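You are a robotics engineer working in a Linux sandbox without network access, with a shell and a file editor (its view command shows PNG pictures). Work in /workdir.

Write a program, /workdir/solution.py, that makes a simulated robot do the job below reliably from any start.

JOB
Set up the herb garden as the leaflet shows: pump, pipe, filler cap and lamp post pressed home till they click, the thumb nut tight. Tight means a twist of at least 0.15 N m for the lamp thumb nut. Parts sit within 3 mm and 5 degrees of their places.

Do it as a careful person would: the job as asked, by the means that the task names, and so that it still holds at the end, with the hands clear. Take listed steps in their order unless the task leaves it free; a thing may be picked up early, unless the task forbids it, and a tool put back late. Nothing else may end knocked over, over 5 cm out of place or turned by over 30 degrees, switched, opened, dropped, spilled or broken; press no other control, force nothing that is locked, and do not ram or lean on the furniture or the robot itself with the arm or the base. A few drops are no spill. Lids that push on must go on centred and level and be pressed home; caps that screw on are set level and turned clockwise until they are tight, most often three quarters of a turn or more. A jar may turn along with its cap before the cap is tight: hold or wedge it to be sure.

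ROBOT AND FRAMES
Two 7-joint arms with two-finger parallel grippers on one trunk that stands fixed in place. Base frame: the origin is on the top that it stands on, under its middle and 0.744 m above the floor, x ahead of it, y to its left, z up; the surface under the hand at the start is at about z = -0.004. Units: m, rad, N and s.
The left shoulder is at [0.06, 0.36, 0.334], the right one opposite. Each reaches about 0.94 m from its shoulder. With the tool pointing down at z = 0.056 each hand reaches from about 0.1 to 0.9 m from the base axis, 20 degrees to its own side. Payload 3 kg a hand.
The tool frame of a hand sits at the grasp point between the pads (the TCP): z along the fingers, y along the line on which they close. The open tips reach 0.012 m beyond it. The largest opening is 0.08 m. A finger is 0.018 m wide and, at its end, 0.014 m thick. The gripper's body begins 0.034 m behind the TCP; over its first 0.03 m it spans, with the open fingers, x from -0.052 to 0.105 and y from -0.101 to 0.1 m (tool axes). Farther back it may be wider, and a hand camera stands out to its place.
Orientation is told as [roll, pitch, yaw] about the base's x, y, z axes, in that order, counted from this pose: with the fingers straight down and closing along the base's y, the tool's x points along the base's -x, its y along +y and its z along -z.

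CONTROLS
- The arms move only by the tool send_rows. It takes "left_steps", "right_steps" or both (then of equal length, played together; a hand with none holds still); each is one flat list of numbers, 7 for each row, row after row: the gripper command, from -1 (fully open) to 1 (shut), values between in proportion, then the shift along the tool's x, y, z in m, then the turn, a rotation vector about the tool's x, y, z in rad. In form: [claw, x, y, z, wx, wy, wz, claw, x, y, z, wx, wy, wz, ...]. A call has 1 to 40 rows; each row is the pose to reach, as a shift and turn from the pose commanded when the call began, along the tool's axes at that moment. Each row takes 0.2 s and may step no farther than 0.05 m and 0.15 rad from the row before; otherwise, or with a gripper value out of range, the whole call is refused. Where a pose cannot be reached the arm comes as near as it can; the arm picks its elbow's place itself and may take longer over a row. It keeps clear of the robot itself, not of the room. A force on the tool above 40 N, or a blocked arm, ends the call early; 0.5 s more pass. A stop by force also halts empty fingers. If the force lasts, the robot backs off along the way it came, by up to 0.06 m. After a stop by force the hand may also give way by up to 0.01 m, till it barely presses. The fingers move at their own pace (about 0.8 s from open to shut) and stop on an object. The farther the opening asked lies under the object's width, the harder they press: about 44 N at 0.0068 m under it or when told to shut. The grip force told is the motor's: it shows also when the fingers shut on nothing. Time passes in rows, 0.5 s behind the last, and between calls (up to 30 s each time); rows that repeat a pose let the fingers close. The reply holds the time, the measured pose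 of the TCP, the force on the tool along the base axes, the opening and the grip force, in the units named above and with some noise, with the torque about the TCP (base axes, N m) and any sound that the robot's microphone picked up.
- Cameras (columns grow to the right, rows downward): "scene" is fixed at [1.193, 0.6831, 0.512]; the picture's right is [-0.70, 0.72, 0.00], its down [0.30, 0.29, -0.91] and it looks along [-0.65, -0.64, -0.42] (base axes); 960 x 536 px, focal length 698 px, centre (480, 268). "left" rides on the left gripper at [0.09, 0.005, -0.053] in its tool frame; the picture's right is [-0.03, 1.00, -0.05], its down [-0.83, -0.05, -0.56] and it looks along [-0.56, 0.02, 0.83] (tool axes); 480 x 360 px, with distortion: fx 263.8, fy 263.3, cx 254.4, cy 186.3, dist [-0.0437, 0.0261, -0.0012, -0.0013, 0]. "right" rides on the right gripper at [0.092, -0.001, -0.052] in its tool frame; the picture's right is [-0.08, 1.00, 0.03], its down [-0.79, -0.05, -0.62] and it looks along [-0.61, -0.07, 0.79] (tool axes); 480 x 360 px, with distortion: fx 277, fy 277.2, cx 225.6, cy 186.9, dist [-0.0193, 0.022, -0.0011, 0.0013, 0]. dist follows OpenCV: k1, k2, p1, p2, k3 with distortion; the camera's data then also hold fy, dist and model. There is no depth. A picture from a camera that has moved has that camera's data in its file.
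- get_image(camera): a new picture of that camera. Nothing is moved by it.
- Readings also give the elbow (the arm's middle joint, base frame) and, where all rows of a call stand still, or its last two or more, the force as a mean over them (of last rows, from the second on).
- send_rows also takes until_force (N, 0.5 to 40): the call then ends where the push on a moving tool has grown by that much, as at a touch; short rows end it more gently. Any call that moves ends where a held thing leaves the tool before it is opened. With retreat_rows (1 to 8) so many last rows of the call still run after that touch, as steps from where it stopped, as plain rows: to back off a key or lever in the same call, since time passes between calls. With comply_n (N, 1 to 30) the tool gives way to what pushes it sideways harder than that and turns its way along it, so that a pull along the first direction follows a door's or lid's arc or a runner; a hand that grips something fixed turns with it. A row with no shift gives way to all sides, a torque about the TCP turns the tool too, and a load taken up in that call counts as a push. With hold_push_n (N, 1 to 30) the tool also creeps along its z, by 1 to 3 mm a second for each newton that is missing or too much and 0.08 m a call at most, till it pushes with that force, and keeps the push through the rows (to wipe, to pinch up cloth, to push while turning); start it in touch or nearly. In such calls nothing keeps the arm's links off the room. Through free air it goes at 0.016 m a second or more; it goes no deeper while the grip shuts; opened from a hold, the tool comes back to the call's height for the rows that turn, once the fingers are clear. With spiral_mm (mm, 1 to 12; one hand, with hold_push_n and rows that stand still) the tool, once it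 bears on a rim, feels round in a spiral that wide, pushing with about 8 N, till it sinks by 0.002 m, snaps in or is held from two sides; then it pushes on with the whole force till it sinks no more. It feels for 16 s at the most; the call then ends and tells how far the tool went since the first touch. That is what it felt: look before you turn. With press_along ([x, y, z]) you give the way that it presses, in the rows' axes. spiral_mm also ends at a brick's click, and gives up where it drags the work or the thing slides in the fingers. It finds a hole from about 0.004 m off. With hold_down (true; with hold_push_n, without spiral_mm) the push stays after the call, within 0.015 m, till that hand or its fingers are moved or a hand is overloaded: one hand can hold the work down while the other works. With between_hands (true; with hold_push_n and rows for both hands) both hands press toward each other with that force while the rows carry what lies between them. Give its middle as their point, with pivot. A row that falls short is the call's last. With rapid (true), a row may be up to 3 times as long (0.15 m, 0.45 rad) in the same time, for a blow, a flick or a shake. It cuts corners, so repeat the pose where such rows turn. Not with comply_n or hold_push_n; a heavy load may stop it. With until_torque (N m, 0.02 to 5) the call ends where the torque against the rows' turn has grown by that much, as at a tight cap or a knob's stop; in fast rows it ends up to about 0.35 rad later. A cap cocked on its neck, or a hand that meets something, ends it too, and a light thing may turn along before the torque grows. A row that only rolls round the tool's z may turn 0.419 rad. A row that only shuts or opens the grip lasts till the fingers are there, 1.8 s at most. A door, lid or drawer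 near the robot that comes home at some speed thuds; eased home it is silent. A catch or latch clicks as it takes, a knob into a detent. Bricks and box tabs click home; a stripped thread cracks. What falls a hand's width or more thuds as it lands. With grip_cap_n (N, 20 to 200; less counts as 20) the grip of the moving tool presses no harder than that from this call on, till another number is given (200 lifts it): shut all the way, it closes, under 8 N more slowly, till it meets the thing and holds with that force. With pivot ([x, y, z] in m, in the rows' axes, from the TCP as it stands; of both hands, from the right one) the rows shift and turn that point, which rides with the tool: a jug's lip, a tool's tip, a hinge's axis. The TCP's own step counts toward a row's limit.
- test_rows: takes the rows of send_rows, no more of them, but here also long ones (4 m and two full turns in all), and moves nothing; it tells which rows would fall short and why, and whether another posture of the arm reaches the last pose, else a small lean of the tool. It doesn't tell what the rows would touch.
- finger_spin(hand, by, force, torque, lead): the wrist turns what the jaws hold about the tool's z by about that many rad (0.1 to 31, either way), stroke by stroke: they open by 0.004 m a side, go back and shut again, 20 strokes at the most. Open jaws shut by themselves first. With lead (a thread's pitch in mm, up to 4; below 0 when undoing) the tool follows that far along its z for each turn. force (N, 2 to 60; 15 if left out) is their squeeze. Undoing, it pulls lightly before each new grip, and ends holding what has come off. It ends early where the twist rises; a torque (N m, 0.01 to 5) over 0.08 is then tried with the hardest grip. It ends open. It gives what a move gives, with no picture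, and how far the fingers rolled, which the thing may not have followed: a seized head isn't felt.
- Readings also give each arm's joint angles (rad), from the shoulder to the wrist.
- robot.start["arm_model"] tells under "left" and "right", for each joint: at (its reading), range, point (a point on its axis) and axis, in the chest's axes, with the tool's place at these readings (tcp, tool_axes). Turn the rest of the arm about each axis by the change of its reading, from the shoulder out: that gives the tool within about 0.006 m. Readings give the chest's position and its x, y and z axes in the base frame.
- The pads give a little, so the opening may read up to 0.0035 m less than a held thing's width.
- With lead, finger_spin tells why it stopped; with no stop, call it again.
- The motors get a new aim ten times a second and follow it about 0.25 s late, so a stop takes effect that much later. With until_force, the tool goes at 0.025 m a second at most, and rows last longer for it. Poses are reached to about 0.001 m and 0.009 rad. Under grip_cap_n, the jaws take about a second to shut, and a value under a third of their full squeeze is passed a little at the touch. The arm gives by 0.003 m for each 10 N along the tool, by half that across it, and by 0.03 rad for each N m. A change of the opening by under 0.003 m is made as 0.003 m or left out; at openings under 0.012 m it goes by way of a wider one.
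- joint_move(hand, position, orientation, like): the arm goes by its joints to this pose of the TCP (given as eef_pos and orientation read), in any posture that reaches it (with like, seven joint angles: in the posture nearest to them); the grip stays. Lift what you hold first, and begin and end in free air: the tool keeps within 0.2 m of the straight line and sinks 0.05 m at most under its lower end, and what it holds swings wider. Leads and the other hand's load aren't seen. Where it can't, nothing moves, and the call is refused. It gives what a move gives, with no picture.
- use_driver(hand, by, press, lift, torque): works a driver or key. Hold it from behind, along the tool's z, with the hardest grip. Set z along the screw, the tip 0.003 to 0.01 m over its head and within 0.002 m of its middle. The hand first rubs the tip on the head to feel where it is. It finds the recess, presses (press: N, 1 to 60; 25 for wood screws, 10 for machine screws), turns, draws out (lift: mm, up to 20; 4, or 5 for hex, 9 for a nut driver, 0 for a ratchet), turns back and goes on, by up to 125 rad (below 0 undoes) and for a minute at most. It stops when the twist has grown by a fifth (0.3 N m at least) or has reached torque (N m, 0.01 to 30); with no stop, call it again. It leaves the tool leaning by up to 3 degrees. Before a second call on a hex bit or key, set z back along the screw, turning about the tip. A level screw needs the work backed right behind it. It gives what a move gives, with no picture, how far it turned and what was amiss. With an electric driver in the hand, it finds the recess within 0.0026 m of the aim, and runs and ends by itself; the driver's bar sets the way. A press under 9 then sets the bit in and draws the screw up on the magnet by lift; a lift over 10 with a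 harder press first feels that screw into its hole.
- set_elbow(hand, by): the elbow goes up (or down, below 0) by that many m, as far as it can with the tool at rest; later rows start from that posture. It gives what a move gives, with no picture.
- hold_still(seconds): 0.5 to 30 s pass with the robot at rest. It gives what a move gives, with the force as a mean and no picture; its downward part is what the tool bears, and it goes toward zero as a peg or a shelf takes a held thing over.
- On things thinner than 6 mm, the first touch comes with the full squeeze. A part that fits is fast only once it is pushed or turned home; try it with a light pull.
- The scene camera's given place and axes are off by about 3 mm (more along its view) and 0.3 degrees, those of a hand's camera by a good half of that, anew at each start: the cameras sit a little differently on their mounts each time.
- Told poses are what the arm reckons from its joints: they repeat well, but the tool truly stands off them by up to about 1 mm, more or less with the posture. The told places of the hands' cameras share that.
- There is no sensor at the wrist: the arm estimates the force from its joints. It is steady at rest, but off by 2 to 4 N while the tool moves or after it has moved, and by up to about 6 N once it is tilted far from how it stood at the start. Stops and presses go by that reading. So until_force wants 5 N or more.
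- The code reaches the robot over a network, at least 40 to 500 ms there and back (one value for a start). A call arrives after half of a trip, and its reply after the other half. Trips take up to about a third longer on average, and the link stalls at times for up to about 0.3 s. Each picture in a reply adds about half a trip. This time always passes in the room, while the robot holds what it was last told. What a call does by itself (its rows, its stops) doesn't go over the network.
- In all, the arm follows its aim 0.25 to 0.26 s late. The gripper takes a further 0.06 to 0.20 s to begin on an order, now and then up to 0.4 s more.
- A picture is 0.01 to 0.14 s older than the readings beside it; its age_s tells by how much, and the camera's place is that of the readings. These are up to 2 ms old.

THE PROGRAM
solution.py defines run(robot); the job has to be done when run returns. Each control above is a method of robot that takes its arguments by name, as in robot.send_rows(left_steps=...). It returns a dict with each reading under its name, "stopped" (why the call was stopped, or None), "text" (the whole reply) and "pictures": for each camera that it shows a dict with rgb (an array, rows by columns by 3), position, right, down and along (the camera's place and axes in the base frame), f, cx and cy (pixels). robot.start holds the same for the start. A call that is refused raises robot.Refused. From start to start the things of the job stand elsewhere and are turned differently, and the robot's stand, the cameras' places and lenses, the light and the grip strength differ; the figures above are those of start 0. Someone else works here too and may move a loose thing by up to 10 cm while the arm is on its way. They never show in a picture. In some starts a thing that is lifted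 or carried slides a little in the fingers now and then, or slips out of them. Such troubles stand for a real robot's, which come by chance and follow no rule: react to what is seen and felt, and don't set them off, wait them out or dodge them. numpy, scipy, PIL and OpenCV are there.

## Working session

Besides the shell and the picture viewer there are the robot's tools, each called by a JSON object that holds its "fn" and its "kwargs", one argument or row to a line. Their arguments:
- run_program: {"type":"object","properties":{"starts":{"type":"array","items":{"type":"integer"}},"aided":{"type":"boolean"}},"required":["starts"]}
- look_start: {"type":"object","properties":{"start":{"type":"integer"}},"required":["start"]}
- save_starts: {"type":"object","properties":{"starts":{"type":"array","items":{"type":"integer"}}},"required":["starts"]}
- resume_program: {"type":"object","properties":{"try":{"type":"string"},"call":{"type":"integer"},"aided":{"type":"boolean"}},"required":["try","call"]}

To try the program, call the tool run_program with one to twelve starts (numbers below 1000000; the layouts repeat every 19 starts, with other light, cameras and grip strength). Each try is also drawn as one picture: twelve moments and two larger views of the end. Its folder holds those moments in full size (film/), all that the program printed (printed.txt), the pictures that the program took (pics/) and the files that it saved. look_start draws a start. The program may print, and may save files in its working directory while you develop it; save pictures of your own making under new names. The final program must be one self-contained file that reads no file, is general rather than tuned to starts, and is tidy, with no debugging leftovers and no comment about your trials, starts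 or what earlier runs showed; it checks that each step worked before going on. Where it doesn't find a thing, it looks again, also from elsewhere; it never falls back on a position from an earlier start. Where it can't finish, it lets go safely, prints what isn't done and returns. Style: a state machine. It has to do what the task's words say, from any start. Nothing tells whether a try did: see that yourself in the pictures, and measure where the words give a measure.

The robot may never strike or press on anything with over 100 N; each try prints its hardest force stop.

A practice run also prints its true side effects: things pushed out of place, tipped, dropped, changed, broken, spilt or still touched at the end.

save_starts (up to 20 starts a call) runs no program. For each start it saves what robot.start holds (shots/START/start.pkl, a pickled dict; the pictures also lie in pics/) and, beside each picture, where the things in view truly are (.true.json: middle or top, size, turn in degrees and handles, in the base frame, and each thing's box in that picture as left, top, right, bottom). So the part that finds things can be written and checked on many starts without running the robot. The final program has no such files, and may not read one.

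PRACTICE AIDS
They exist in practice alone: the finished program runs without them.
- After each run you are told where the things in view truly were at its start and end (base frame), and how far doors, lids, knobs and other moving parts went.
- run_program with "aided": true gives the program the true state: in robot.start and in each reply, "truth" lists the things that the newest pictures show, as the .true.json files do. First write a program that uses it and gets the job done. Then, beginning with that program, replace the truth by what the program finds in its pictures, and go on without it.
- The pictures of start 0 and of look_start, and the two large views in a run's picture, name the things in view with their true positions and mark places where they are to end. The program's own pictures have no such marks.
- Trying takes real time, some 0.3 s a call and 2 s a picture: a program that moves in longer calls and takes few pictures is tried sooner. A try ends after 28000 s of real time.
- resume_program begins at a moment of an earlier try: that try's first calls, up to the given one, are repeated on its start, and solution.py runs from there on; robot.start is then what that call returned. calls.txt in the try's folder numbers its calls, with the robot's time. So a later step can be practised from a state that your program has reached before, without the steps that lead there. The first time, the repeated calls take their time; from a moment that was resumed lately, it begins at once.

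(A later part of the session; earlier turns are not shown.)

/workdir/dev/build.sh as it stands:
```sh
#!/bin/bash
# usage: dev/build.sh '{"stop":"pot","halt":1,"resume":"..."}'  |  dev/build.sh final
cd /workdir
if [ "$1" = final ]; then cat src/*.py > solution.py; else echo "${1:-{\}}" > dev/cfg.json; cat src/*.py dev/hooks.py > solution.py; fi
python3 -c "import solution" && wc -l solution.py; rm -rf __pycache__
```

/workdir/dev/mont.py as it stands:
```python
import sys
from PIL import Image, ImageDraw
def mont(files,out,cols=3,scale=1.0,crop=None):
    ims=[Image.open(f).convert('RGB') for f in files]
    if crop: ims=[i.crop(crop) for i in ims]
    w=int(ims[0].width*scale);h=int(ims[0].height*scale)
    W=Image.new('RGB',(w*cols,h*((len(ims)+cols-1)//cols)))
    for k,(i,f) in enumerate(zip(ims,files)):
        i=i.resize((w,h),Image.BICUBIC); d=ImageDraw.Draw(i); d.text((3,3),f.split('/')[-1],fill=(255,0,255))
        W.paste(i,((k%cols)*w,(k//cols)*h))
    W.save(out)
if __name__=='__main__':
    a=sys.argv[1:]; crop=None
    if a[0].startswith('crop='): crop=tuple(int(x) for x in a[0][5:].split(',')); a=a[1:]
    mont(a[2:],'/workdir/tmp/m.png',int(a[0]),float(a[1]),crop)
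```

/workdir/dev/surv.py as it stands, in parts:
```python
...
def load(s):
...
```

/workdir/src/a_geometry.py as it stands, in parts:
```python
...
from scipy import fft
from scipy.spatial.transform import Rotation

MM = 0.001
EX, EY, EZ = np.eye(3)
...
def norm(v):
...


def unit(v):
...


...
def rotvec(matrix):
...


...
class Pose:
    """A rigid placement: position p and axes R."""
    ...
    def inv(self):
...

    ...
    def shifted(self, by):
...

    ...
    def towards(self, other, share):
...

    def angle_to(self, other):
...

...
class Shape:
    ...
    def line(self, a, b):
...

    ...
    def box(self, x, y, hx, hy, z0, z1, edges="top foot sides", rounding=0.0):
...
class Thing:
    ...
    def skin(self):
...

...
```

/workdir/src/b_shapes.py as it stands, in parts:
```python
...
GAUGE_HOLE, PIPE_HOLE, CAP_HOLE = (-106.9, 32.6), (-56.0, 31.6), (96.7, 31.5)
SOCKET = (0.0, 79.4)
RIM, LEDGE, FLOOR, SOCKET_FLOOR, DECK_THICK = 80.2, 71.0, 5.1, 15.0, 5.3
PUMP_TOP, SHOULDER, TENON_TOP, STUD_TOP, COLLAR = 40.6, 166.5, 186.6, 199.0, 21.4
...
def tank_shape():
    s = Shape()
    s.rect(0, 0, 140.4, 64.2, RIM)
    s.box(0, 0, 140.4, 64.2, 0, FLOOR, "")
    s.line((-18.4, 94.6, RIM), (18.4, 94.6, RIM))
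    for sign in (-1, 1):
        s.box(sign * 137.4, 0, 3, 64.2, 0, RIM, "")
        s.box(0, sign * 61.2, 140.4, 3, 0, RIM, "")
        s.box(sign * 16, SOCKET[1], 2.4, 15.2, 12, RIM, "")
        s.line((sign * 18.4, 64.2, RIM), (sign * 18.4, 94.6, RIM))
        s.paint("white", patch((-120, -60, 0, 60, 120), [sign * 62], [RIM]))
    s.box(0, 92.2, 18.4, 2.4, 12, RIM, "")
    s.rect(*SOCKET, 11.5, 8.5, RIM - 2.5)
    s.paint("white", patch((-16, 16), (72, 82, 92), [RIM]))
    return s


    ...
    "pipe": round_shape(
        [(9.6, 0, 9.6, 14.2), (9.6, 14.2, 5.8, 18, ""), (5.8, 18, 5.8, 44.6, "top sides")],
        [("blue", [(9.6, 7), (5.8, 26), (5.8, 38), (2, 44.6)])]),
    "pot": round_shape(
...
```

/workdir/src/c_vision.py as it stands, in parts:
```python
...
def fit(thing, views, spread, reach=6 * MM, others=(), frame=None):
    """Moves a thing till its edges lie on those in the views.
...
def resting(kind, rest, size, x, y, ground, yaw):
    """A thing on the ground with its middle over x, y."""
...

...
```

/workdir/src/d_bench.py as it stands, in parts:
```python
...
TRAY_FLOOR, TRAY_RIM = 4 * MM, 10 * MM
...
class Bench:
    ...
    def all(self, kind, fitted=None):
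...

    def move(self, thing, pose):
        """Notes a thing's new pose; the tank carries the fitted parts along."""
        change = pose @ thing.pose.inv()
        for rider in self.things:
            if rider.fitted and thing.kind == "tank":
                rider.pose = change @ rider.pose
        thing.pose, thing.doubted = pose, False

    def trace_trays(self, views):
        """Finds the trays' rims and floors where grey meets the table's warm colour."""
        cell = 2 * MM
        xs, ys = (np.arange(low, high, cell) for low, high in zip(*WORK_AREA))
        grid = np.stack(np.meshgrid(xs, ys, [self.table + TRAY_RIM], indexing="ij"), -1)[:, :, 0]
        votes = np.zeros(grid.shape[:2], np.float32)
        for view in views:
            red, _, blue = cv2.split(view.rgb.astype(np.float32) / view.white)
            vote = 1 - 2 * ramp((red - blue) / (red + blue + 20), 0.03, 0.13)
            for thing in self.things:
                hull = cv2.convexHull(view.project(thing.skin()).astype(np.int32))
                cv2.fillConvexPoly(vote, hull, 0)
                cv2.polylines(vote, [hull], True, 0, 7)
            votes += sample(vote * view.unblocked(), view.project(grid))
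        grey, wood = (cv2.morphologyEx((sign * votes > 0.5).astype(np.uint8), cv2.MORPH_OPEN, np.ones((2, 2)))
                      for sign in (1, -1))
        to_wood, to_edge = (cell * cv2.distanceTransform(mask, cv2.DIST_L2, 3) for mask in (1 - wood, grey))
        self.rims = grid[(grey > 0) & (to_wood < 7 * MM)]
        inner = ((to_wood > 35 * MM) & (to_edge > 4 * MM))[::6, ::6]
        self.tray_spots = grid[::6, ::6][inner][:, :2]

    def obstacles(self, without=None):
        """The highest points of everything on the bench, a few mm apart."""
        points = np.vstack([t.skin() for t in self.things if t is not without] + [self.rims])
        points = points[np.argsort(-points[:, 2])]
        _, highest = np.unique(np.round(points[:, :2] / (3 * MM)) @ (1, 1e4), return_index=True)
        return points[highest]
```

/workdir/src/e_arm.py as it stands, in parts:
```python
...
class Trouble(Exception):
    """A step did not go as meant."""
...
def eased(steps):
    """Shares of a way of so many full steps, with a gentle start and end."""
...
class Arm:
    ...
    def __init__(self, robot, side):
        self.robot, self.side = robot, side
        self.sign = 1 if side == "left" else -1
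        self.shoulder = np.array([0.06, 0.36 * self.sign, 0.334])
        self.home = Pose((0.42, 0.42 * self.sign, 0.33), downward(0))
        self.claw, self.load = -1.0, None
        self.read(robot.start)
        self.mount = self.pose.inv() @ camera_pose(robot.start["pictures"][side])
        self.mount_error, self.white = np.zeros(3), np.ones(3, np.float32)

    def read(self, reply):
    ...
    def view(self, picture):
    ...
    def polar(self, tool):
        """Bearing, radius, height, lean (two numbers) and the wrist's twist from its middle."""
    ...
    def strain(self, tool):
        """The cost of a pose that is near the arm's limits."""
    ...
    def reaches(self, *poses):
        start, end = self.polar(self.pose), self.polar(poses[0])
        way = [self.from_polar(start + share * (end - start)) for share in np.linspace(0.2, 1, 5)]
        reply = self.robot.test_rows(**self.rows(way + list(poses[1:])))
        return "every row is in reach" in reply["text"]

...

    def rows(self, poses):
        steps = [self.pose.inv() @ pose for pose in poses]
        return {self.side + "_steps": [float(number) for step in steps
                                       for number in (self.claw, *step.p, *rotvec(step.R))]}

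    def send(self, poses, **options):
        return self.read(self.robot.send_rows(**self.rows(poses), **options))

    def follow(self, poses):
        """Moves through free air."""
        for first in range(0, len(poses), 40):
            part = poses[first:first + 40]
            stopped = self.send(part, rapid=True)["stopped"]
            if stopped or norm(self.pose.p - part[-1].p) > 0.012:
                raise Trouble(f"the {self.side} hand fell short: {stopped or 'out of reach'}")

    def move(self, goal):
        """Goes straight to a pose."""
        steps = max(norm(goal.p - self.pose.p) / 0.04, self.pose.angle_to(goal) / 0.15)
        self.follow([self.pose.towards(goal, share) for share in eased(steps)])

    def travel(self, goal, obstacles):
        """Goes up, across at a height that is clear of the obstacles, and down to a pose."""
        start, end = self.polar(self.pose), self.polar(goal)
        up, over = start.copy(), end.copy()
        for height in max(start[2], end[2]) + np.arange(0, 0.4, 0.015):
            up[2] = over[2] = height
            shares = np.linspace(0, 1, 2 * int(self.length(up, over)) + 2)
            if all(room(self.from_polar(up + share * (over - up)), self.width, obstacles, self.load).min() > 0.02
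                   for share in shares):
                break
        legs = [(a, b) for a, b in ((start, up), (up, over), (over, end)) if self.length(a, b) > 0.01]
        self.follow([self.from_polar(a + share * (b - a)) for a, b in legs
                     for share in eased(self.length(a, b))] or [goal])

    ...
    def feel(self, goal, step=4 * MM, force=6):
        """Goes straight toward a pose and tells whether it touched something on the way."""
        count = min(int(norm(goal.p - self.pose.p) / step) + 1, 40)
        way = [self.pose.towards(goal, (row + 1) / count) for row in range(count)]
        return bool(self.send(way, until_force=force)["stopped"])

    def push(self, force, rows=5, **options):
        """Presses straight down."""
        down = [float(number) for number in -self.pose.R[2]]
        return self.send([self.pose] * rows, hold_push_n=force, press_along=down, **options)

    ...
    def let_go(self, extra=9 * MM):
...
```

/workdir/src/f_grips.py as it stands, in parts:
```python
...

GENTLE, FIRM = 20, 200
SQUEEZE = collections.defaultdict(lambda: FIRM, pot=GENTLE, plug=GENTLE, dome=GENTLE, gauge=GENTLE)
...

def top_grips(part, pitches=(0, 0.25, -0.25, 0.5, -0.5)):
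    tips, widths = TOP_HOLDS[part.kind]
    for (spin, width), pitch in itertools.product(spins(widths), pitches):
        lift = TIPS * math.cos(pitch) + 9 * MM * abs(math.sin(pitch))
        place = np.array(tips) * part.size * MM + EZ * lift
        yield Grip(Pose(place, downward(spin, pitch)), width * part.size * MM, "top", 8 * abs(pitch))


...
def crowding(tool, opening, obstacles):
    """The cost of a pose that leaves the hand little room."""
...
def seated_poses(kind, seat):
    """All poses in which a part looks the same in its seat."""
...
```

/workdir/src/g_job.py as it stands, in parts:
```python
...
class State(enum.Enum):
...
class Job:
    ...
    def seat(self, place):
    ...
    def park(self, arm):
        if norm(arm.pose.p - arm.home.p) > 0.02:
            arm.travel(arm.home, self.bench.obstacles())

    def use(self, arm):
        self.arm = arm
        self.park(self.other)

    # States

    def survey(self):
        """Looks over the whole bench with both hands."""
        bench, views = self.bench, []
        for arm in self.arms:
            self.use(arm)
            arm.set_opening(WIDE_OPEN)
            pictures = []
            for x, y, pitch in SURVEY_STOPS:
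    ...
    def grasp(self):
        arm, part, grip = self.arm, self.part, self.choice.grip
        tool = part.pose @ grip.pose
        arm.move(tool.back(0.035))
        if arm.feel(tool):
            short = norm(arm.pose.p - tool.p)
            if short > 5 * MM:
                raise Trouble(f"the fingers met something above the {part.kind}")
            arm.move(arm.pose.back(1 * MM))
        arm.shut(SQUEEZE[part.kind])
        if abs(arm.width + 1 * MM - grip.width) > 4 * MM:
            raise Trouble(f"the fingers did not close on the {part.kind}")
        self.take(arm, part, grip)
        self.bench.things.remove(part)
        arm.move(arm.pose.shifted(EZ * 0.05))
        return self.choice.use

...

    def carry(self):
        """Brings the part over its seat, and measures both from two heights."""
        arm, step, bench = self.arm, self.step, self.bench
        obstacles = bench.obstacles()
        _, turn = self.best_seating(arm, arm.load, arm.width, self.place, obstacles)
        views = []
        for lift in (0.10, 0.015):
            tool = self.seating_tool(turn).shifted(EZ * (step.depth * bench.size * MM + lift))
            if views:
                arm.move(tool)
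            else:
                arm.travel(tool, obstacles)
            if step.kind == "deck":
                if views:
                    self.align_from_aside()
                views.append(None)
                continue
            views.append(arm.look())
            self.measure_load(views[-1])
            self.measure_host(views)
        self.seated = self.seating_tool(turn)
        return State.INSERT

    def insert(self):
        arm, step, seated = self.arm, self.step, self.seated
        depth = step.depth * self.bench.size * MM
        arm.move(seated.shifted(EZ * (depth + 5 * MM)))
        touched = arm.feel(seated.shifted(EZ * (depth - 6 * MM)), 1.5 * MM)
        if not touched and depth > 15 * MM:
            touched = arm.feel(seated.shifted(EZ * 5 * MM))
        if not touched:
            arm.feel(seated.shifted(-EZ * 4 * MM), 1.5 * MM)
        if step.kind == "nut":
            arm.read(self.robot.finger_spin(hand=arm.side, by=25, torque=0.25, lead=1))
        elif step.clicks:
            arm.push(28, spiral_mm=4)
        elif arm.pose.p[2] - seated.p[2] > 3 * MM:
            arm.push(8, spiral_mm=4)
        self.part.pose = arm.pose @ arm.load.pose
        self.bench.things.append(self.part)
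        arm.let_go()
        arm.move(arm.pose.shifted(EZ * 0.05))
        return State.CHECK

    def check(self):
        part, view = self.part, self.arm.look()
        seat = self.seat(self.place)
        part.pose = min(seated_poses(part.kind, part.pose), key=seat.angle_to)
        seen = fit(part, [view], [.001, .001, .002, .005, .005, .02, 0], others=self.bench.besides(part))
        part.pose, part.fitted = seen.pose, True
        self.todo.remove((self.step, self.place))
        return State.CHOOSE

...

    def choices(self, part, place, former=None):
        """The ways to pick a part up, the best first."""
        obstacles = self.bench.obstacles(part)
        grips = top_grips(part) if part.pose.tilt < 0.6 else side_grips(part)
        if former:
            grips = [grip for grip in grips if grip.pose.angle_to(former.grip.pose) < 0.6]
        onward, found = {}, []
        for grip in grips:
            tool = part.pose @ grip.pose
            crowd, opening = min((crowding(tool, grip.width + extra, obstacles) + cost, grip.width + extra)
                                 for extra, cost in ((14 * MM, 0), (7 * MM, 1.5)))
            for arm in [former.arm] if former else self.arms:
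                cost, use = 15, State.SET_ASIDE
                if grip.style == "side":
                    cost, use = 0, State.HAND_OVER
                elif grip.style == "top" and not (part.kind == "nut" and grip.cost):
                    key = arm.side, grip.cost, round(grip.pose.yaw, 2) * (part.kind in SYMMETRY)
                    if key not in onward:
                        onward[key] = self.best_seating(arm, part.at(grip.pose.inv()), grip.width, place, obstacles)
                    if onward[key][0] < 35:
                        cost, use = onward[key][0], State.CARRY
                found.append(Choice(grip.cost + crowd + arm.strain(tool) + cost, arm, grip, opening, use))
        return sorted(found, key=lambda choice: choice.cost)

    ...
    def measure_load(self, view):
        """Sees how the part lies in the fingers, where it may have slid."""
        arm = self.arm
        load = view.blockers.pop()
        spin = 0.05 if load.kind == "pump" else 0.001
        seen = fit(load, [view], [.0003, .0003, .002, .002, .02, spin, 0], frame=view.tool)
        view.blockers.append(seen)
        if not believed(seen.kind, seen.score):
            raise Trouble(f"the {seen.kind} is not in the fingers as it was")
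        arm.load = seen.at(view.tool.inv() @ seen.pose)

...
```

{"fn": "run_program", "kwargs": {
  "starts": [3],
  "aided": true
}}

```text
start 3: the program crashed; ended at 148 s after 89 calls; force stops 0; side effects: hg deck is still touched; picture: runs/008_start3/film.png
truly, at the start (base frame, m): herb garden tank middle [0.383, -0.024, 0.034], turned 100.0 degrees; planting deck middle [0.462, -0.432, 0.013], turned 6.0 degrees; net pot middle [0.614, -0.163, 0.023], turned -139.0 degrees; seed plug middle [0.667, 0.175, 0.028]; sprouting dome middle [0.626, -0.025, 0.017], turned 169.0 degrees; net pot middle [0.527, -0.328, 0.023], turned 53.0 degrees; seed plug middle [0.516, -0.279, 0.028]; sprouting dome middle [0.345, -0.328, 0.017], turned 125.0 degrees; net pot middle [0.61, -0.33, 0.023], turned -32.0 degrees; seed plug middle [0.445, -0.274, 0.028]; sprouting dome middle [0.427, -0.321, 0.017], turned -80.0 degrees; net pot middle [0.607, 0.035, 0.023], turned 104.0 degrees; seed plug middle [0.31, -0.195, 0.024]; sprouting dome middle [0.627, -0.088, 0.017], turned -109.0 degrees; water gauge middle [0.546, -0.254, 0.035], turned -18.0 degrees; grow lamp middle [0.501, 0.322, 0.009], turned 178.0 degrees
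truly, at the end (base frame, m): herb garden tank middle [0.383, -0.024, 0.034], turned 100.0 degrees; planting deck middle [0.462, -0.431, 0.063], turned 5.0 degrees; net pot middle [0.614, -0.163, 0.023], turned -139.0 degrees; seed plug middle [0.667, 0.175, 0.028]; sprouting dome middle [0.626, -0.025, 0.017], turned 169.0 degrees; net pot middle [0.527, -0.328, 0.023], turned 53.0 degrees; seed plug middle [0.516, -0.279, 0.028]; sprouting dome middle [0.345, -0.328, 0.017], turned 125.0 degrees; net pot middle [0.61, -0.33, 0.023], turned -32.0 degrees; seed plug middle [0.445, -0.274, 0.028]; sprouting dome middle [0.427, -0.321, 0.017], turned -80.0 degrees; net pot middle [0.607, 0.035, 0.023], turned 104.0 degrees; seed plug middle [0.31, -0.195, 0.024]; sprouting dome middle [0.627, -0.088, 0.017], turned -109.0 degrees; water gauge middle [0.546, -0.254, 0.035], turned -18.0 degrees; grow lamp middle [0.501, 0.322, 0.009], turned 178.0 degrees
Traceback (most recent call last):
  File "solution.py", line 1593, in run
    job.run()
    ~~~~~~~^^
  File "solution.py", line 1198, in run
    self.state = getattr(self, self.state.value)()
                 ~~~~~~~^^^^^^^^^^^^^^^^^^^^^^^^
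AttributeError: 'Job' object has no attribute 'set_aside'
```

```bash
cd /workdir && wc -l src/*.py dev/hooks.py; sed -n '22,200p' runs/008_start3/log.txt | grep -v ' look '
```

```text
  254 src/a_geometry.py
  186 src/b_shapes.py
  273 src/c_vision.py
  157 src/d_bench.py
  197 src/e_arm.py
   73 src/f_grips.py
  369 src/g_job.py
   85 dev/hooks.py
 1594 total
  21 t26 R n4  p(419.2,-249.4,311.2) F(-1,1,1) w80.0 g0
    size 0.978 table -5.3 missing {} (2.1,-0.8,-3.1) (0.4,0.6,0.2)
CHOOSE pump call 22 t26 wall46
APPROACH pump call 22 t26 wall47
  23 t56 R n8  p(419.7,-420.5,330.6) F(-0,1,-0) w80.0 g0
  25 t59 L n13  p(600.2,274.7,200.5) F(-0,0,2) w60.0 g0
    fit settle pump s0.64 d(0.8,0.7,0.0) a(0.0,0.0,-0.2) -> p(599.7,275.0,-1.1) tilt0.0
  28 t62 L n7  p(599.7,275.5,100.4) F(1,0,1) w23.0 g0
    fit settle pump s0.68 d(0.2,-0.0,0.3) a(-0.0,0.0,-0.3) -> p(599.9,275.0,-0.8) tilt0.0
GRASP pump call 29 t62 wall70
    choice left cost0.5 carry w9.0 open23 gc0.0 tool(599.9,275.1,50.9) polar(-0.16,0.55,0.05,-0.00,0.00,-1.01)
  30 t64 L n3  p(599.7,274.6,86.3) F(1,0,2) w23.0 g0
  31 t67 L n9 {'until_force': 6} p(599.8,275.1,51.2) F(1,-1,0) w23.0 g0
  32 t68 L n2 {'grip_cap_n': 200} p(599.8,275.1,51.2) F(1,-1,0) w8.2 g25
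  33 t70 L n4  p(599.4,274.9,100.6) F(1,1,1) w8.2 g25
CARRY pump call 33 t70 wall79
  34 t73 L n14  p(377.6,-82.0,161.2) F(1,1,0) w8.2 g25
    fit measure_load pump s0.61 d(0.2,-0.1,0.7) a(0.0,-2.5,-1.8) -> p(375.3,-82.3,108.6) tilt2.3
    fit measure_host tank s0.70 d(0.8,1.7,0.3) a(0.0,0.0,0.1) -> p(398.2,-20.7,-5.0) tilt0.0
  36 t75 L n5  p(376.5,-79.7,77.3) F(0,1,0) w8.2 g25
    fit measure_load pump s0.60 d(0.1,-0.2,-0.0) a(0.0,-0.6,-0.1) -> p(376.0,-79.5,24.5) tilt0.8
    fit measure_host tank s0.70 d(0.1,0.0,0.1) a(-0.0,-0.0,0.1) -> p(398.3,-20.7,-4.9) tilt0.0
INSERT pump call 37 t75 wall87
    seated(377.1,-80.2,52.7) polar(-0.95,0.54,0.05,0.05,-0.02,-1.27) seat(377.3,-79.9,0.1)
  38 t77 L n3  p(376.6,-79.9,67.0) F(1,0,1) w8.2 g25
  39 t79 L n8 {'until_force': 6} p(376.9,-81.1,61.7) F(0,2,1) w8.2 g25 >> stopped in row 8 (left hand): the force on the tool changed by as much as was asked; the commanded pose now lies on the row's line, as far along as the tool got
  40 t82 L n5 {'hold_push_n': 28, 'spiral_mm': 4} p(378.2,-80.0,56.3) F(-0,0,1) w8.2 g25 >> the left tool went since the first touch: [0.0011, 0.001, -0.0052] heard: snap stopped in row 5 (left hand): it sank and bears again, or is held from two sides; the commanded pose is now the measured one
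  41 t83 L n2  p(378.2,-80.0,56.3) F(0,0,1) w17.2 g0
  42 t84 L n4  p(378.0,-79.6,106.4) F(2,1,0) w17.2 g0
CHECK pump call 42 t84 wall98
    fit check pump s0.61 d(0.3,0.1,0.3) a(0.0,-0.2,0.0) -> p(377.0,-79.7,4.0) tilt1.7
CHOOSE pipe call 43 t84 wall99
APPROACH pipe call 43 t84 wall99
  45 t88 L n10  p(542.7,214.5,159.8) F(1,1,1) w60.2 g0
    fit settle pipe s0.69 d(0.9,1.2,0.0) a(-0.1,0.2,0.6) -> p(562.0,228.5,8.5) tilt96.0
  48 t90 L n7  p(552.7,221.2,60.7) F(1,-2,0) w33.2 g0
    fit settle pipe s0.76 d(0.1,-0.2,0.8) a(0.4,-0.5,-0.0) -> p(562.1,228.4,9.9) tilt97.3
GRASP pipe call 49 t90 wall104
    choice left cost0.2 hand_over w18.8 open33 gc0.0 tool(557.5,225.0,12.6) polar(-0.26,0.52,0.01,0.10,-0.08,-1.47)
  50 t92 L n3  p(554.1,222.6,47.0) F(-0,0,2) w33.2 g0
  51 t95 L n9 {'until_force': 6} p(557.0,225.2,13.1) F(1,0,1) w33.2 g0
  52 t96 L n2 {'grip_cap_n': 200} p(556.9,225.2,13.1) F(1,0,1) w17.8 g25
  53 t98 L n4  p(556.7,225.1,62.7) F(-1,0,2) w17.8 g25
HAND_OVER pipe call 53 t98 wall111
  54 t102 L n15  p(519.5,20.4,320.7) F(2,-0,-1) w17.8 g25
  55 t104 R n12  p(519.9,-96.0,433.8) F(-2,1,-0) w60.0 g0
  56 t106 R n3  p(519.9,-69.6,405.3) F(-1,-2,0) w60.0 g0
    fit hand_over pipe s0.54 d(-0.0,0.5,0.8) a(-0.0,0.2,-0.0) -> p(520.0,21.9,313.5) tilt45.1
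  58 t108 R n4  p(520.2,-55.1,348.1) F(-2,-2,0) w60.0 g0
    fit hand_over pipe s0.56 d(-0.9,-0.0,0.4) a(0.0,0.0,-0.0) -> p(520.0,20.9,313.8) tilt45.1
  60 t109 R n3  p(520.6,-27.6,363.4) F(-0,-0,1) w27.0 g0
  61 t111 R n8 {'until_force': 6} p(519.7,-7.7,340.4) F(0,-1,0) w27.0 g0
  62 t113 R n2 {'grip_cap_n': 200} p(519.8,-7.8,340.5) F(1,-1,0) w10.6 g25
  63 t114 L n2  p(519.6,20.8,320.5) F(2,-1,-0) w37.8 g0
  64 t116 L n5  p(519.5,91.7,390.7) F(3,-2,-2) w37.8 g0
  65 t119 L n11  p(420.6,420.5,329.5) F(0,1,1) w37.8 g0
CARRY pipe call 65 t119 wall140
  66 t123 R n16  p(379.0,-78.7,191.7) F(1,-0,2) w10.6 g25
    fit measure_load pipe s0.65 d(0.0,-0.2,-0.5) a(0.0,0.3,0.0) -> p(377.8,-78.8,153.2) tilt0.4
    fit measure_host tank s0.74 d(-0.3,-1.2,0.0) a(-0.0,0.0,-0.2) -> p(398.0,-22.0,-4.8) tilt0.0
    fit measure_host pump s0.51 d(0.7,0.1,0.1) a(0.0,-0.0,-0.3) -> p(377.2,-80.9,4.2) tilt1.7
  68 t125 R n5  p(380.5,-81.9,107.7) F(2,-2,-0) w10.6 g25
    fit measure_load pipe s0.60 d(-0.0,0.1,-0.0) a(-0.0,0.3,-0.0) -> p(379.3,-81.8,68.5) tilt0.1
    fit measure_host tank s0.77 d(-0.1,-0.1,-0.1) a(-0.0,-0.0,-0.0) -> p(397.9,-22.0,-5.0) tilt0.0
    fit measure_host pump s0.60 d(-0.3,-0.0,0.4) a(0.0,-0.0,0.2) -> p(376.8,-81.0,4.5) tilt1.7
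INSERT pipe call 69 t125 wall149
    seated(379.3,-80.8,82.8) polar(0.72,0.42,0.08,0.01,0.01,1.81) seat(378.0,-80.9,44.1)
  70 t126 R n3  p(379.7,-80.0,96.8) F(1,-2,-0) w10.6 g25
  71 t128 R n8 {'until_force': 6} p(379.0,-80.4,90.8) F(1,-3,0) w10.6 g25 >> stopped in row 7 (right hand): the force on the tool changed by as much as was asked; the commanded pose now lies on the row's line, as far along as the tool got
  72 t131 R n5 {'hold_push_n': 28, 'spiral_mm': 4} p(378.8,-81.1,81.9) F(-0,-2,1) w10.7 g25 >> the right tool went since the first touch: [-0.0004, -0.0008, -0.0092] heard: snap stopped in row 5 (right hand): it sank and bears again, or is held from two sides; the commanded pose is now the measured one
  73 t132 R n2  p(378.8,-81.1,81.8) F(1,-1,-0) w19.7 g0
  74 t134 R n4  p(378.3,-80.6,132.2) F(-1,-1,0) w19.7 g0
CHECK pipe call 74 t134 wall159
    fit check pipe s0.72 d(-0.2,0.3,1.1) a(0.1,0.0,-0.0) -> p(377.3,-81.1,44.3) tilt0.2
CHOOSE deck call 75 t134 wall159
APPROACH deck call 75 t134 wall159
  76 test right hand would fall short: row 5, 6, 7 (row 5: joint 2, 7 at its end (1 is at the shoulder); short by 0.025 m and 1.885 rad; another posture of the arm reache
  77 test right hand would fall short: row 5, 6, 7 (row 5: joint 2, 7 at its end (1 is at the shoulder); short by 0.026 m and 1.92 rad; another posture of the arm reaches
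  78 test right hand would fall short: row 5, 6, 7 (row 5: joint 7 at its end (1 is at the shoulder); short by 0.022 m and 1.85 rad; another posture of the arm reaches th
  79 test right hand would fall short: row 5, 6, 7 (row 5: joint 2, 7 at its end (1 is at the shoulder); short by 0.029 m and 1.937 rad; another posture of the arm reache
  81 t138 R n10  p(460.0,-416.7,169.9) F(1,-1,0) w59.8 g0
    fit settle deck s0.96 d(0.8,0.5,-0.3) a(0.0,-0.0,-0.0) -> p(462.1,-432.8,-0.8) tilt0.0
  84 t141 R n7  p(460.3,-416.2,69.4) F(1,-1,1) w21.7 g0
    fit settle deck s0.97 d(-0.2,-0.1,-0.4) a(0.0,-0.0,0.0) -> p(461.9,-432.9,-1.2) tilt0.0
GRASP deck call 85 t141 wall167
    choice right cost16.3 set_aside w8.0 open22 gc0.0 tool(460.3,-416.0,19.6) polar(-0.14,0.40,0.02,0.00,-0.00,2.59)
  86 t142 R n3  p(460.7,-416.4,55.5) F(0,-1,2) w21.7 g0
  87 t145 R n9 {'until_force': 6} p(460.3,-415.7,18.8) F(1,-1,-0) w21.7 g0
  88 t146 R n2 {'grip_cap_n': 200} p(460.2,-415.6,18.9) F(1,-1,-0) w8.9 g25
  89 t148 R n4  p(460.1,-415.7,68.9) F(1,-0,-1) w9.0 g25
```

```bash
cd /workdir && ls runs/008_start3/ov; cd runs/008_start3/ov; python3 /workdir/dev/mont.py 3 0.66 0029_pump.jpg 0035_pump.jpg 0037_tank.jpg 0043_pump.jpg 0059_pipe.jpg 0069_pump.jpg
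```

```text
0026_pump.jpg
0029_pump.jpg
0035_pump.jpg
0035_tank.jpg
0037_pump.jpg
0037_tank.jpg
0043_pump.jpg
0046_pipe.jpg
0049_pipe.jpg
0057_pipe.jpg
0059_pipe.jpg
0067_pipe.jpg
0067_pump.jpg
0067_tank.jpg
0069_pipe.jpg
0069_pump.jpg
0069_tank.jpg
0075_pipe.jpg
0082_deck.jpg
0085_deck.jpg
```

View /workdir/tmp/m.png

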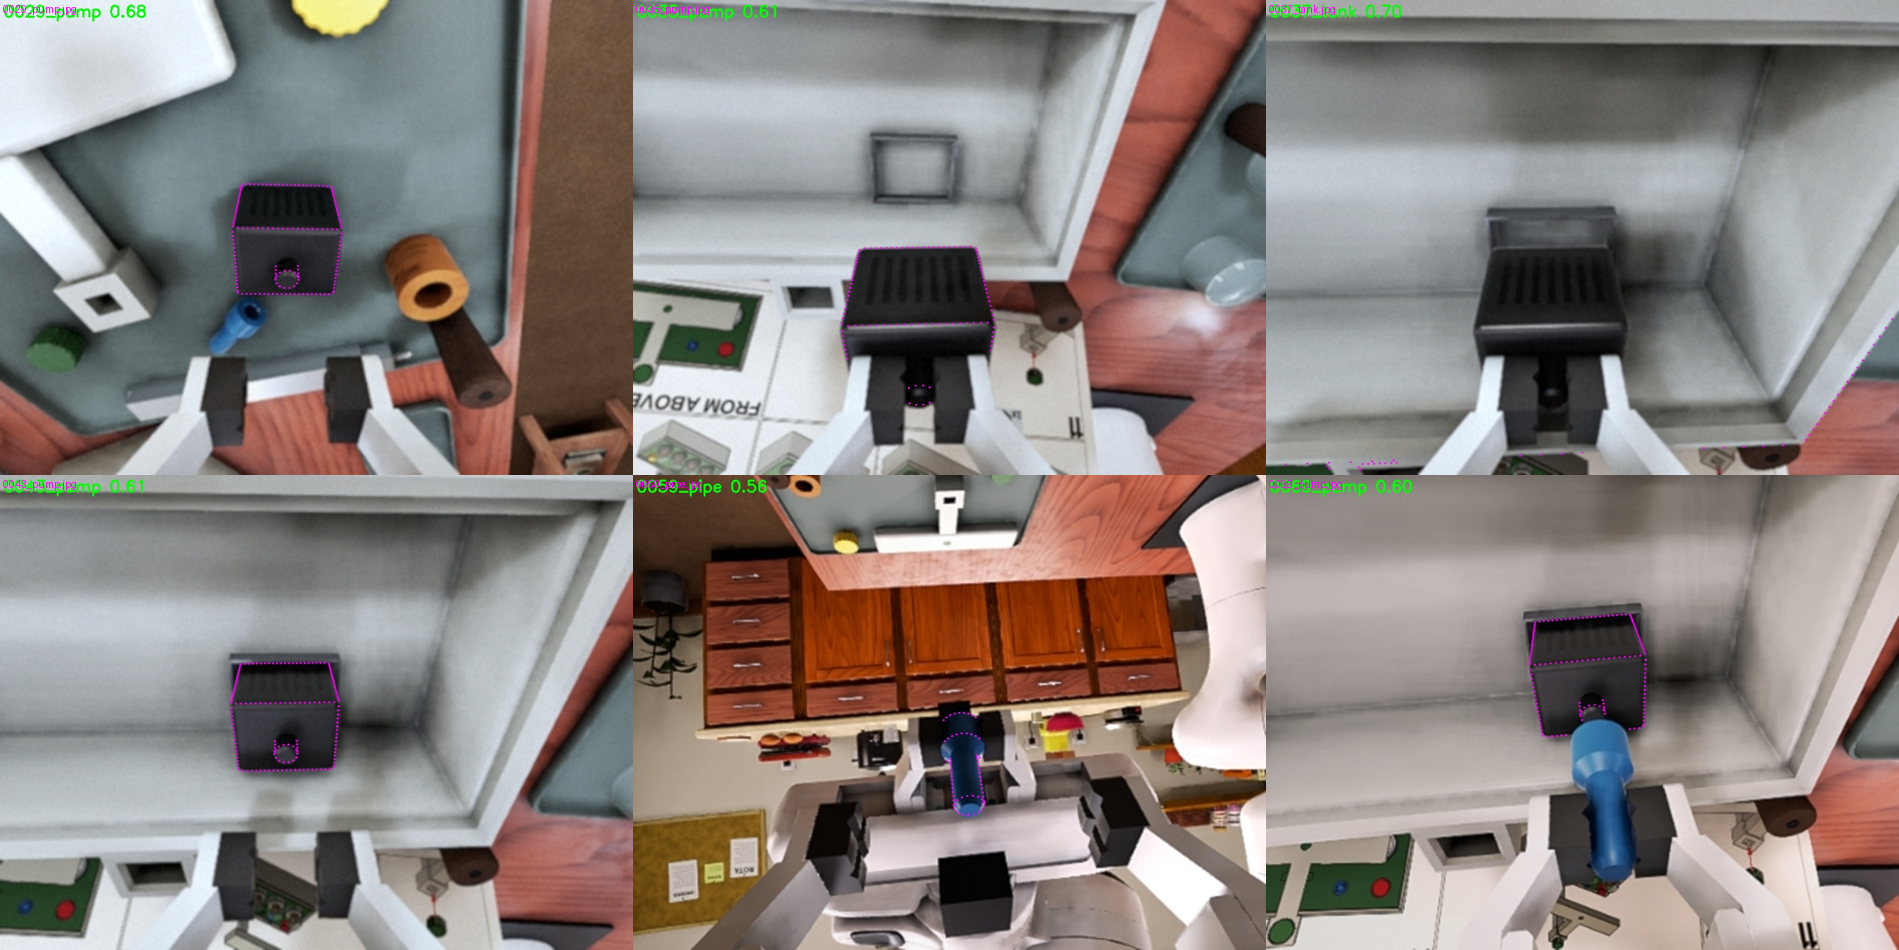

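```bash
cd /workdir && cat > dev/ed.py <<'E'
import glob
def rep(name,a,b,n=1):
    f=glob.glob(f'/workdir/src/{name}*.py')[0] if '/' not in name else name; s=open(f).read()
    assert s.count(a)>=1 and (n!=1 or s.count(a)==1),(f,s.count(a),a[:80])
    open(f,'w').write(s.replace(a,b))
def between(name,a,b,new):
    f=glob.glob(f'/workdir/src/{name}*.py')[0] if '/' not in name else name; s=open(f).read()
    i=s.index(a); j=s.index(b,i+1) if b else len(s)
    open(f,'w').write(s[:i]+new+s[j:])
E
cat > tmp/p.py <<'E'
import sys; sys.path.insert(0,'/workdir/dev')
from ed import *
rep('b','RIM, LEDGE, FLOOR, SOCKET_FLOOR, DECK_THICK = 80.2, 71.0, 5.1, 15.0, 5.3','RIM, LEDGE, FLOOR, SOCKET_FLOOR, DECK_THICK = 80.2, 71.0, 9.0, 15.0, 5.3')
rep('b','''    s.line((-18.4, 94.6, RIM)''','''    s.box(*PIPE_HOLE, 25, 21, FLOOR, 15, "")
    s.line((-18.4, 94.6, RIM)''')
rep('b','''(5.8, 18, 5.8, 44.6, "top sides")],''','''(5.8, 18, 5.8, 44.6, "sides"),
         (5.8, 44.6, 4.2, 46.8, "top")],''')
rep('b','(2, 44.6)])]','(2, 46.8)])]')
rep('e','''        self.mount = self.pose.inv()''','''        self.aim = self.pose
        self.mount = self.pose.inv()''')
between('e','    def rows(self','    def follow','''    def rows(self, poses):
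        numbers, turn = [], np.zeros(3)
        for pose in poses:
            step = self.aim.inv() @ pose
            short = rotvec(step.R)
            turn = min((short, short - 2 * math.pi * unit(short)), key=lambda way: norm(way - turn))
            numbers += [float(number) for number in (self.claw, *step.p, *turn)]
        return {self.side + "_steps": numbers}

    def send(self, poses, **options):
        """Plays rows and keeps track of the commanded pose, from which the next ones count."""
        reply = self.read(self.robot.send_rows(**self.rows(poses), **options))
        aim = poses[-1]
        if reply["stopped"] and "until_force" in options:
            way = aim.p - self.aim.p
            aim = self.aim.towards(aim, (self.pose.p - self.aim.p) @ way / (way @ way))
        elif reply["stopped"] or "hold_push_n" in options:
            aim = self.pose
        off = norm(aim.p - self.pose.p) > 3 * MM or aim.angle_to(self.pose) > 0.03
        self.aim = self.pose if off else aim
        return reply

''')
between('e','    def move(self','    def travel','''    def move(self, goal):
        """Goes straight to a pose."""
        steps = max(norm(goal.p - self.aim.p) / 0.04, self.aim.angle_to(goal) / 0.15)
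        self.follow([self.aim.towards(goal, share) for share in eased(steps)])

    def rise(self, height):
        self.move(self.aim.shifted(EZ * height))

''')
rep('e','start, end = self.polar(self.pose)','start, end = self.polar(self.aim)',2)
rep('e','''norm(goal.p - self.pose.p) / step) + 1, 40)
        way = [self.pose.towards''','''norm(goal.p - self.aim.p) / step) + 1, 40)
        way = [self.aim.towards''')
rep('e','[self.pose] *','[self.aim] *',3)
rep('g','arm.move(arm.pose.shifted(EZ * 0.05))','arm.rise(0.05)',2)
rep('g','''torque=0.25, lead=1))
''','''torque=0.25, lead=1))
            arm.aim = arm.pose
''')
rep('g','''        seen = fit(load, [view], [.0003, .0003, .002, .002, .02, spin, 0], frame=view.tool)
''','''        square, swung = (fit(load, [view], [.0003, .0003, .002, 0, swing, spin, 0], frame=view.tool)
                         for swing in (0, 0.05))
        seen = swung if swung.score > square.score + 0.08 else square
''')
rep('g','''        part.pose = min(seated_poses(part.kind, part.pose), key=seat.angle_to)
        seen = fit(part, [view], [.001, .001, .002, .005, .005, .02, 0]''','''        part.pose = Pose(part.pose.p, seat.R)
        seen = fit(part, [view], [.001, .001, .002, 0, 0, .02, 0]''')
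rep('g','''    def carry(self):''','''    def set_aside(self):
        """Puts the part down on a free spot of a tray, turned so that it can be taken better."""
        arm, part, bench = self.arm, self.part, self.bench
        obstacles, options = bench.obstacles(), []
        nearest = cKDTree(obstacles[:, :2])
        for (x, y), yaw in itertools.product(bench.free_spots(nearest), np.arange(12) * math.pi / 6):
            there = resting(part.kind, part.pose.R, part.size, x, y, bench.table + TRAY_FLOOR, yaw)
            tool = there.pose @ arm.load.pose.inv()
            cost = arm.strain(tool) + 3 * norm(there.middle - part.middle)
            if cost < math.inf and nearest.query(there.skin()[:, :2])[0].min() > 3 * MM:
                options.append((cost + crowding(tool, arm.width + 9 * MM, obstacles), tool, there))
        weighed = []
        for cost, tool, there in sorted(options, key=lambda option: option[0])[:60]:
            weighed.append((cost + self.choices(there, self.place, pitches=[0])[0].cost, tool, there))
            if weighed[-1][0] < cost + 4:
                break
        if not weighed:
            raise Trouble(f"there is no room to put the {part.kind} down")
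        _, tool, there = min(weighed, key=lambda option: option[0])
        arm.travel(tool.shifted(EZ * 0.02), obstacles)
        arm.feel(tool.shifted(-EZ * 5 * MM), 1.5 * MM)
        self.release()
        return State.APPROACH

    def carry(self):''')
rep('g','''        self.part.pose = arm.pose @ arm.load.pose
        self.bench.things.append(self.part)
        arm.let_go()
        arm.rise(0.05)
''','''        self.release()
''')
rep('g','''    # States
''','''    def release(self):
        self.part.pose = self.arm.pose @ self.arm.load.pose
        self.bench.things.append(self.part)
        self.arm.let_go()
        self.arm.rise(0.05)

    # States
''')
rep('g','def choices(self, part, place, former=None):','def choices(self, part, place, former=None, pitches=PITCHES):')
rep('g','top_grips(part) if','top_grips(part, pitches) if')
rep('f','def top_grips(part, pitches=(0, 0.25, -0.25, 0.5, -0.5)):','def top_grips(part, pitches):')
rep('f','GENTLE, FIRM =','PITCHES = (0, 0.25, -0.25, 0.5, -0.5)\nGENTLE, FIRM =')
rep('g','key = arm.side, grip.cost, round','key = arm.side, round(grip.pose.R[2, 0], 2), round')
rep('a','from scipy.spatial.transform','from scipy.spatial import cKDTree\nfrom scipy.spatial.transform')
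rep('d','''    def obstacles(self''','''    def free_spots(self, nearest):
        """The roomiest spots on the trays, given a search tree of the obstacles."""
        chosen = []
        for spot in self.tray_spots[np.argsort(-nearest.query(self.tray_spots)[0])]:
            if len(chosen) < 10 and all(norm(spot - other) > 0.04 for other in chosen):
                chosen.append(spot)
        return chosen

    def obstacles(self''')
rep('d','''        inner = ((to_wood > 35 * MM) & (to_edge > 4 * MM))[::6, ::6]
''','''        central = np.abs(grid[..., :2] - (0.53, 0)) < (0.2, 0.5)
        inner = ((to_wood > 35 * MM) & (to_edge > 4 * MM) & central.all(-1))[::6, ::6]
''')
E
python3 tmp/p.py && dev/build.sh '{"halt":1}'
cat > dev/log.sh <<'E'
#!/bin/bash
# dev/log.sh RUN from-regex [to-regex]
awk -v a="$2" -v b="${3:-ZZZZ}" '$0~a{on=1} on&&$0~b{exit} on' /workdir/runs/$1/log.txt | grep -v ' look ' | sed -e 's/; the commanded pose.*//' -e 's/the force on the tool changed by as much as was asked/touch/' -e "s/'//g" -e 's/ (\(left\|right\) hand)//' -e 's/the \(left\|right\) tool went since the first touch/went/' -e 's/-0\.0\([,)]\)/0\1/g' -e 's/\([(,]\)0\.0\([,)]\)/\10\2/g' -e 's/\([(,]\)0\.0\([,)]\)/\10\2/g' -e 's/ tilt0.0//' -e 's/measure_//' -e 's/until_force/uf/'
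E
chmod +x dev/log.sh
```

```text
1655 solution.py
```

{"fn": "run_program", "kwargs": {
  "starts": [3],
  "aided": true
}}

```text
start 3: the program ran to its end; ended at 195 s after 109 calls; force stops 0; side effects: hg pot1 is still touched; picture: runs/009_start3/film.png
truly, at the start (base frame, m): herb garden tank middle [0.383, -0.024, 0.034], turned 100.0 degrees; planting deck middle [0.462, -0.432, 0.013], turned 6.0 degrees; net pot middle [0.614, -0.163, 0.023], turned -139.0 degrees; seed plug middle [0.667, 0.175, 0.028]; sprouting dome middle [0.626, -0.025, 0.017], turned 169.0 degrees; net pot middle [0.527, -0.328, 0.023], turned 53.0 degrees; seed plug middle [0.516, -0.279, 0.028]; sprouting dome middle [0.345, -0.328, 0.017], turned 125.0 degrees; net pot middle [0.61, -0.33, 0.023], turned -32.0 degrees; seed plug middle [0.445, -0.274, 0.028]; sprouting dome middle [0.427, -0.321, 0.017], turned -80.0 degrees; net pot middle [0.607, 0.035, 0.023], turned 104.0 degrees; seed plug middle [0.31, -0.195, 0.024]; sprouting dome middle [0.627, -0.088, 0.017], turned -109.0 degrees; water gauge middle [0.546, -0.254, 0.035], turned -18.0 degrees; grow lamp middle [0.501, 0.322, 0.009], turned 178.0 degrees
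truly, at the end (base frame, m): herb garden tank middle [0.383, -0.024, 0.034], turned 100.0 degrees; planting deck middle [0.397, -0.022, 0.078], turned 100.0 degrees; net pot middle [0.614, -0.163, 0.023], turned -139.0 degrees; seed plug middle [0.669, 0.174, 0.028]; sprouting dome middle [0.626, -0.025, 0.017], turned 169.0 degrees; net pot middle [0.527, -0.328, 0.023], turned 60.0 degrees; seed plug middle [0.516, -0.279, 0.028]; sprouting dome middle [0.345, -0.328, 0.017], turned 125.0 degrees; net pot middle [0.61, -0.33, 0.023], turned -32.0 degrees; seed plug middle [0.445, -0.274, 0.028]; sprouting dome middle [0.427, -0.321, 0.017], turned -80.0 degrees; net pot middle [0.607, 0.035, 0.023], turned 104.0 degrees; seed plug middle [0.31, -0.195, 0.024]; sprouting dome middle [0.627, -0.088, 0.017], turned -109.0 degrees; water gauge middle [0.546, -0.254, 0.035], turned -18.0 degrees; grow lamp middle [0.502, 0.321, 0.009], turned 178.0 degrees
grasp: the fingers did not close on the pot
```

```bash
cd /workdir && dev/log.sh 009_start3 '^CARRY pump' '^CHOOSE pipe'; dev/log.sh 009_start3 '^GRASP deck'; cd runs/009_start3/ov; python3 /workdir/dev/mont.py 3 0.66 $(ls | tail -6)
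```

```text
CARRY pump call 33 t72 wall87
  34 t75 L n14  p(376.4,-82.4,166.0) F(0,1,-0) w8.2 g25
    fit <genexpr> pump s0.76 d(-0.3,-0.1,-0.2) a(0,0,-0.3) -> p(375.8,-82.1,114.3) tilt0.1
    fit <genexpr> pump s0.61 d(0.3,-0.1,0.8) a(0,-2.3,-0.5) -> p(374.3,-82.4,113.4) tilt2.3
    fit host tank s0.68 d(0.8,2.6,-0.1) a(0,0,0.2) -> p(398.3,-20.7,-4.5)
  36 t77 L n5  p(378.0,-79.5,80.5) F(1,0,-1) w8.2 g25
    fit <genexpr> pump s0.41 d(0.1,0,1.6) a(0,0,-0.1) -> p(377.4,-79.2,26.6) tilt0.1
    fit <genexpr> pump s0.61 d(0.1,-0.3,1.4) a(0,-2.7,-0.3) -> p(375.0,-79.3,26.8) tilt2.7
    fit host tank s0.68 d(-0.1,-0.1,-0.2) a(0,0,-0.1) -> p(398.2,-20.8,-4.8)
INSERT pump call 37 t77 wall95
    seated(377.6,-80.3,57.2) polar(-0.95,0.54,0.06,0.04,-0.02,-1.25) seat(377.2,-80.0,4.0)
  38 t79 L n3  p(377.6,-80.3,71.7) F(-0,0,1) w8.2 g25
  39 t81 L n8 {uf: 6} p(377.1,-80.2,61.4) F(-4,-0,2) w8.2 g24
  40 t82 L n6 {uf: 6} p(376.8,-80.4,60.9) F(-1,-0,1) w8.2 g25 >> stopped in row 4: touch
  41 t92 L n5 {hold_push_n: 28, spiral_mm: 4} p(375.5,-80.8,58.4) F(0,1,5) w8.2 g25 >> went: [-0.002, -0.0006, 0.001] stopped in row 5: it sank and bears again, or is held from two sides
  42 t94 L n2  p(375.6,-80.8,58.4) F(1,1,2) w17.2 g0
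  43 t96 L n4  p(375.2,-80.2,106.8) F(0,-0,0) w17.2 g0
CHECK pump call 43 t96 wall121
    fit check pump s0.65 d(1.3,0.6,-0.1) a(0,0,0.6) -> p(377.9,-79.3,5.1)
GRASP deck call 82 t152 wall196
    choice right cost0.1 carry w8.0 open22 gc0.0 tool(460.4,-416.3,20.0) polar(-0.14,0.40,0.02,-0.00,0.00,-0.55)
  83 t154 R n3  p(460.1,-416.3,53.6) F(1,-2,2) w21.6 g0
  84 t156 R n9 {uf: 6} p(460.1,-416.6,18.7) F(1,-1,1) w21.6 g0
  85 t158 R n2 {grip_cap_n: 200} p(460.0,-416.7,18.8) F(2,-1,1) w8.8 g25
  86 t159 R n4  p(459.3,-416.4,67.9) F(1,-0,-1) w9.0 g25
CARRY deck call 86 t159 wall205
  87 t163 R n15  p(380.7,-25.6,202.0) F(2,0,1) w9.0 g25
  88 t164 R n5  p(381.0,-25.5,117.2) F(0,-0,-1) w9.0 g25
  89 t168 L n12  p(487.7,211.0,263.5) F(1,-0,0) w79.6 g0
  91 t169 L n4  p(352.0,224.1,263.0) F(0,-0,1) w79.6 g0
    fit align_from_aside deck s0.75 d(-0.8,2.1,1.0) a(0,0,-0.2) -> p(395.4,-21.7,96.7) tilt0.1
    fit align_from_aside tank s0.34 d(-1.8,-1.2,0.4) a(0,0,-0.2) -> p(396.3,-23.4,-4.3)
INSERT deck call 92 t169 wall221
    seated(382.0,-27.0,85.5) polar(0.80,0.46,0.09,-0.00,0.00,0.15) seat(396.3,-23.4,65.0)
  93 t171 R n3  p(381.9,-27.5,108.8) F(1,-2,-0) w9.0 g24
  94 t173 R n8 {uf: 6} p(382.0,-27.3,97.5) F(1,-1,0) w9.0 g25
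  95 t174 R n3 {uf: 6} p(381.9,-26.9,89.8) F(-0,1,2) w9.0 g25
  96 t176 R n7 {uf: 6} p(381.4,-26.4,86.9) F(0,0,3) w9.0 g25 >> stopped in row 5: touch
  97 t177 R n2  p(382.2,-27.4,86.5) F(1,0,1) w18.0 g0
  98 t179 R n4  p(382.0,-27.8,137.0) F(0,-0,1) w18.0 g0
CHECK deck call 98 t179 wall232
    fit check deck s0.86 d(2.3,0,-2.3) a(0,0,0.2) -> p(398.0,-22.7,64.1)
CHOOSE pot call 99 t179 wall233
APPROACH pot call 99 t179 wall235
  100 t184 L n10  p(418.7,419.8,329.0) F(-0,0,1) w79.6 g0
  102 t188 R n10  p(525.6,-330.5,201.5) F(-0,-0,2) w59.9 g0
    fit settle pot s0.84 d(0.7,-0.1,0) a(0,0,0) -> p(526.7,-329.6,-0.9)
  105 t190 R n4  p(526.1,-330.0,100.9) F(1,-1,1) w50.9 g0
    fit settle pot s0.83 d(-0.1,0,0.3) a(0,0,0) -> p(526.6,-329.6,-0.6)
GRASP pot call 106 t190 wall244
    choice right cost0.1 carry w36.9 open51 gc0.0 tool(526.6,-329.6,51.9) polar(0.07,0.47,0.05,0.00,0.00,0.20)
  107 t191 R n3  p(526.3,-330.4,86.7) F(1,-0,1) w50.9 g0
  108 t194 R n9 {uf: 6} p(526.2,-329.7,50.9) F(1,-1,2) w50.9 g0
  109 t195 R n2 {grip_cap_n: 20} p(526.3,-329.7,51.1) F(1,-1,2) w44.0 g18
!! TROUBLE the fingers did not close on the pot
```

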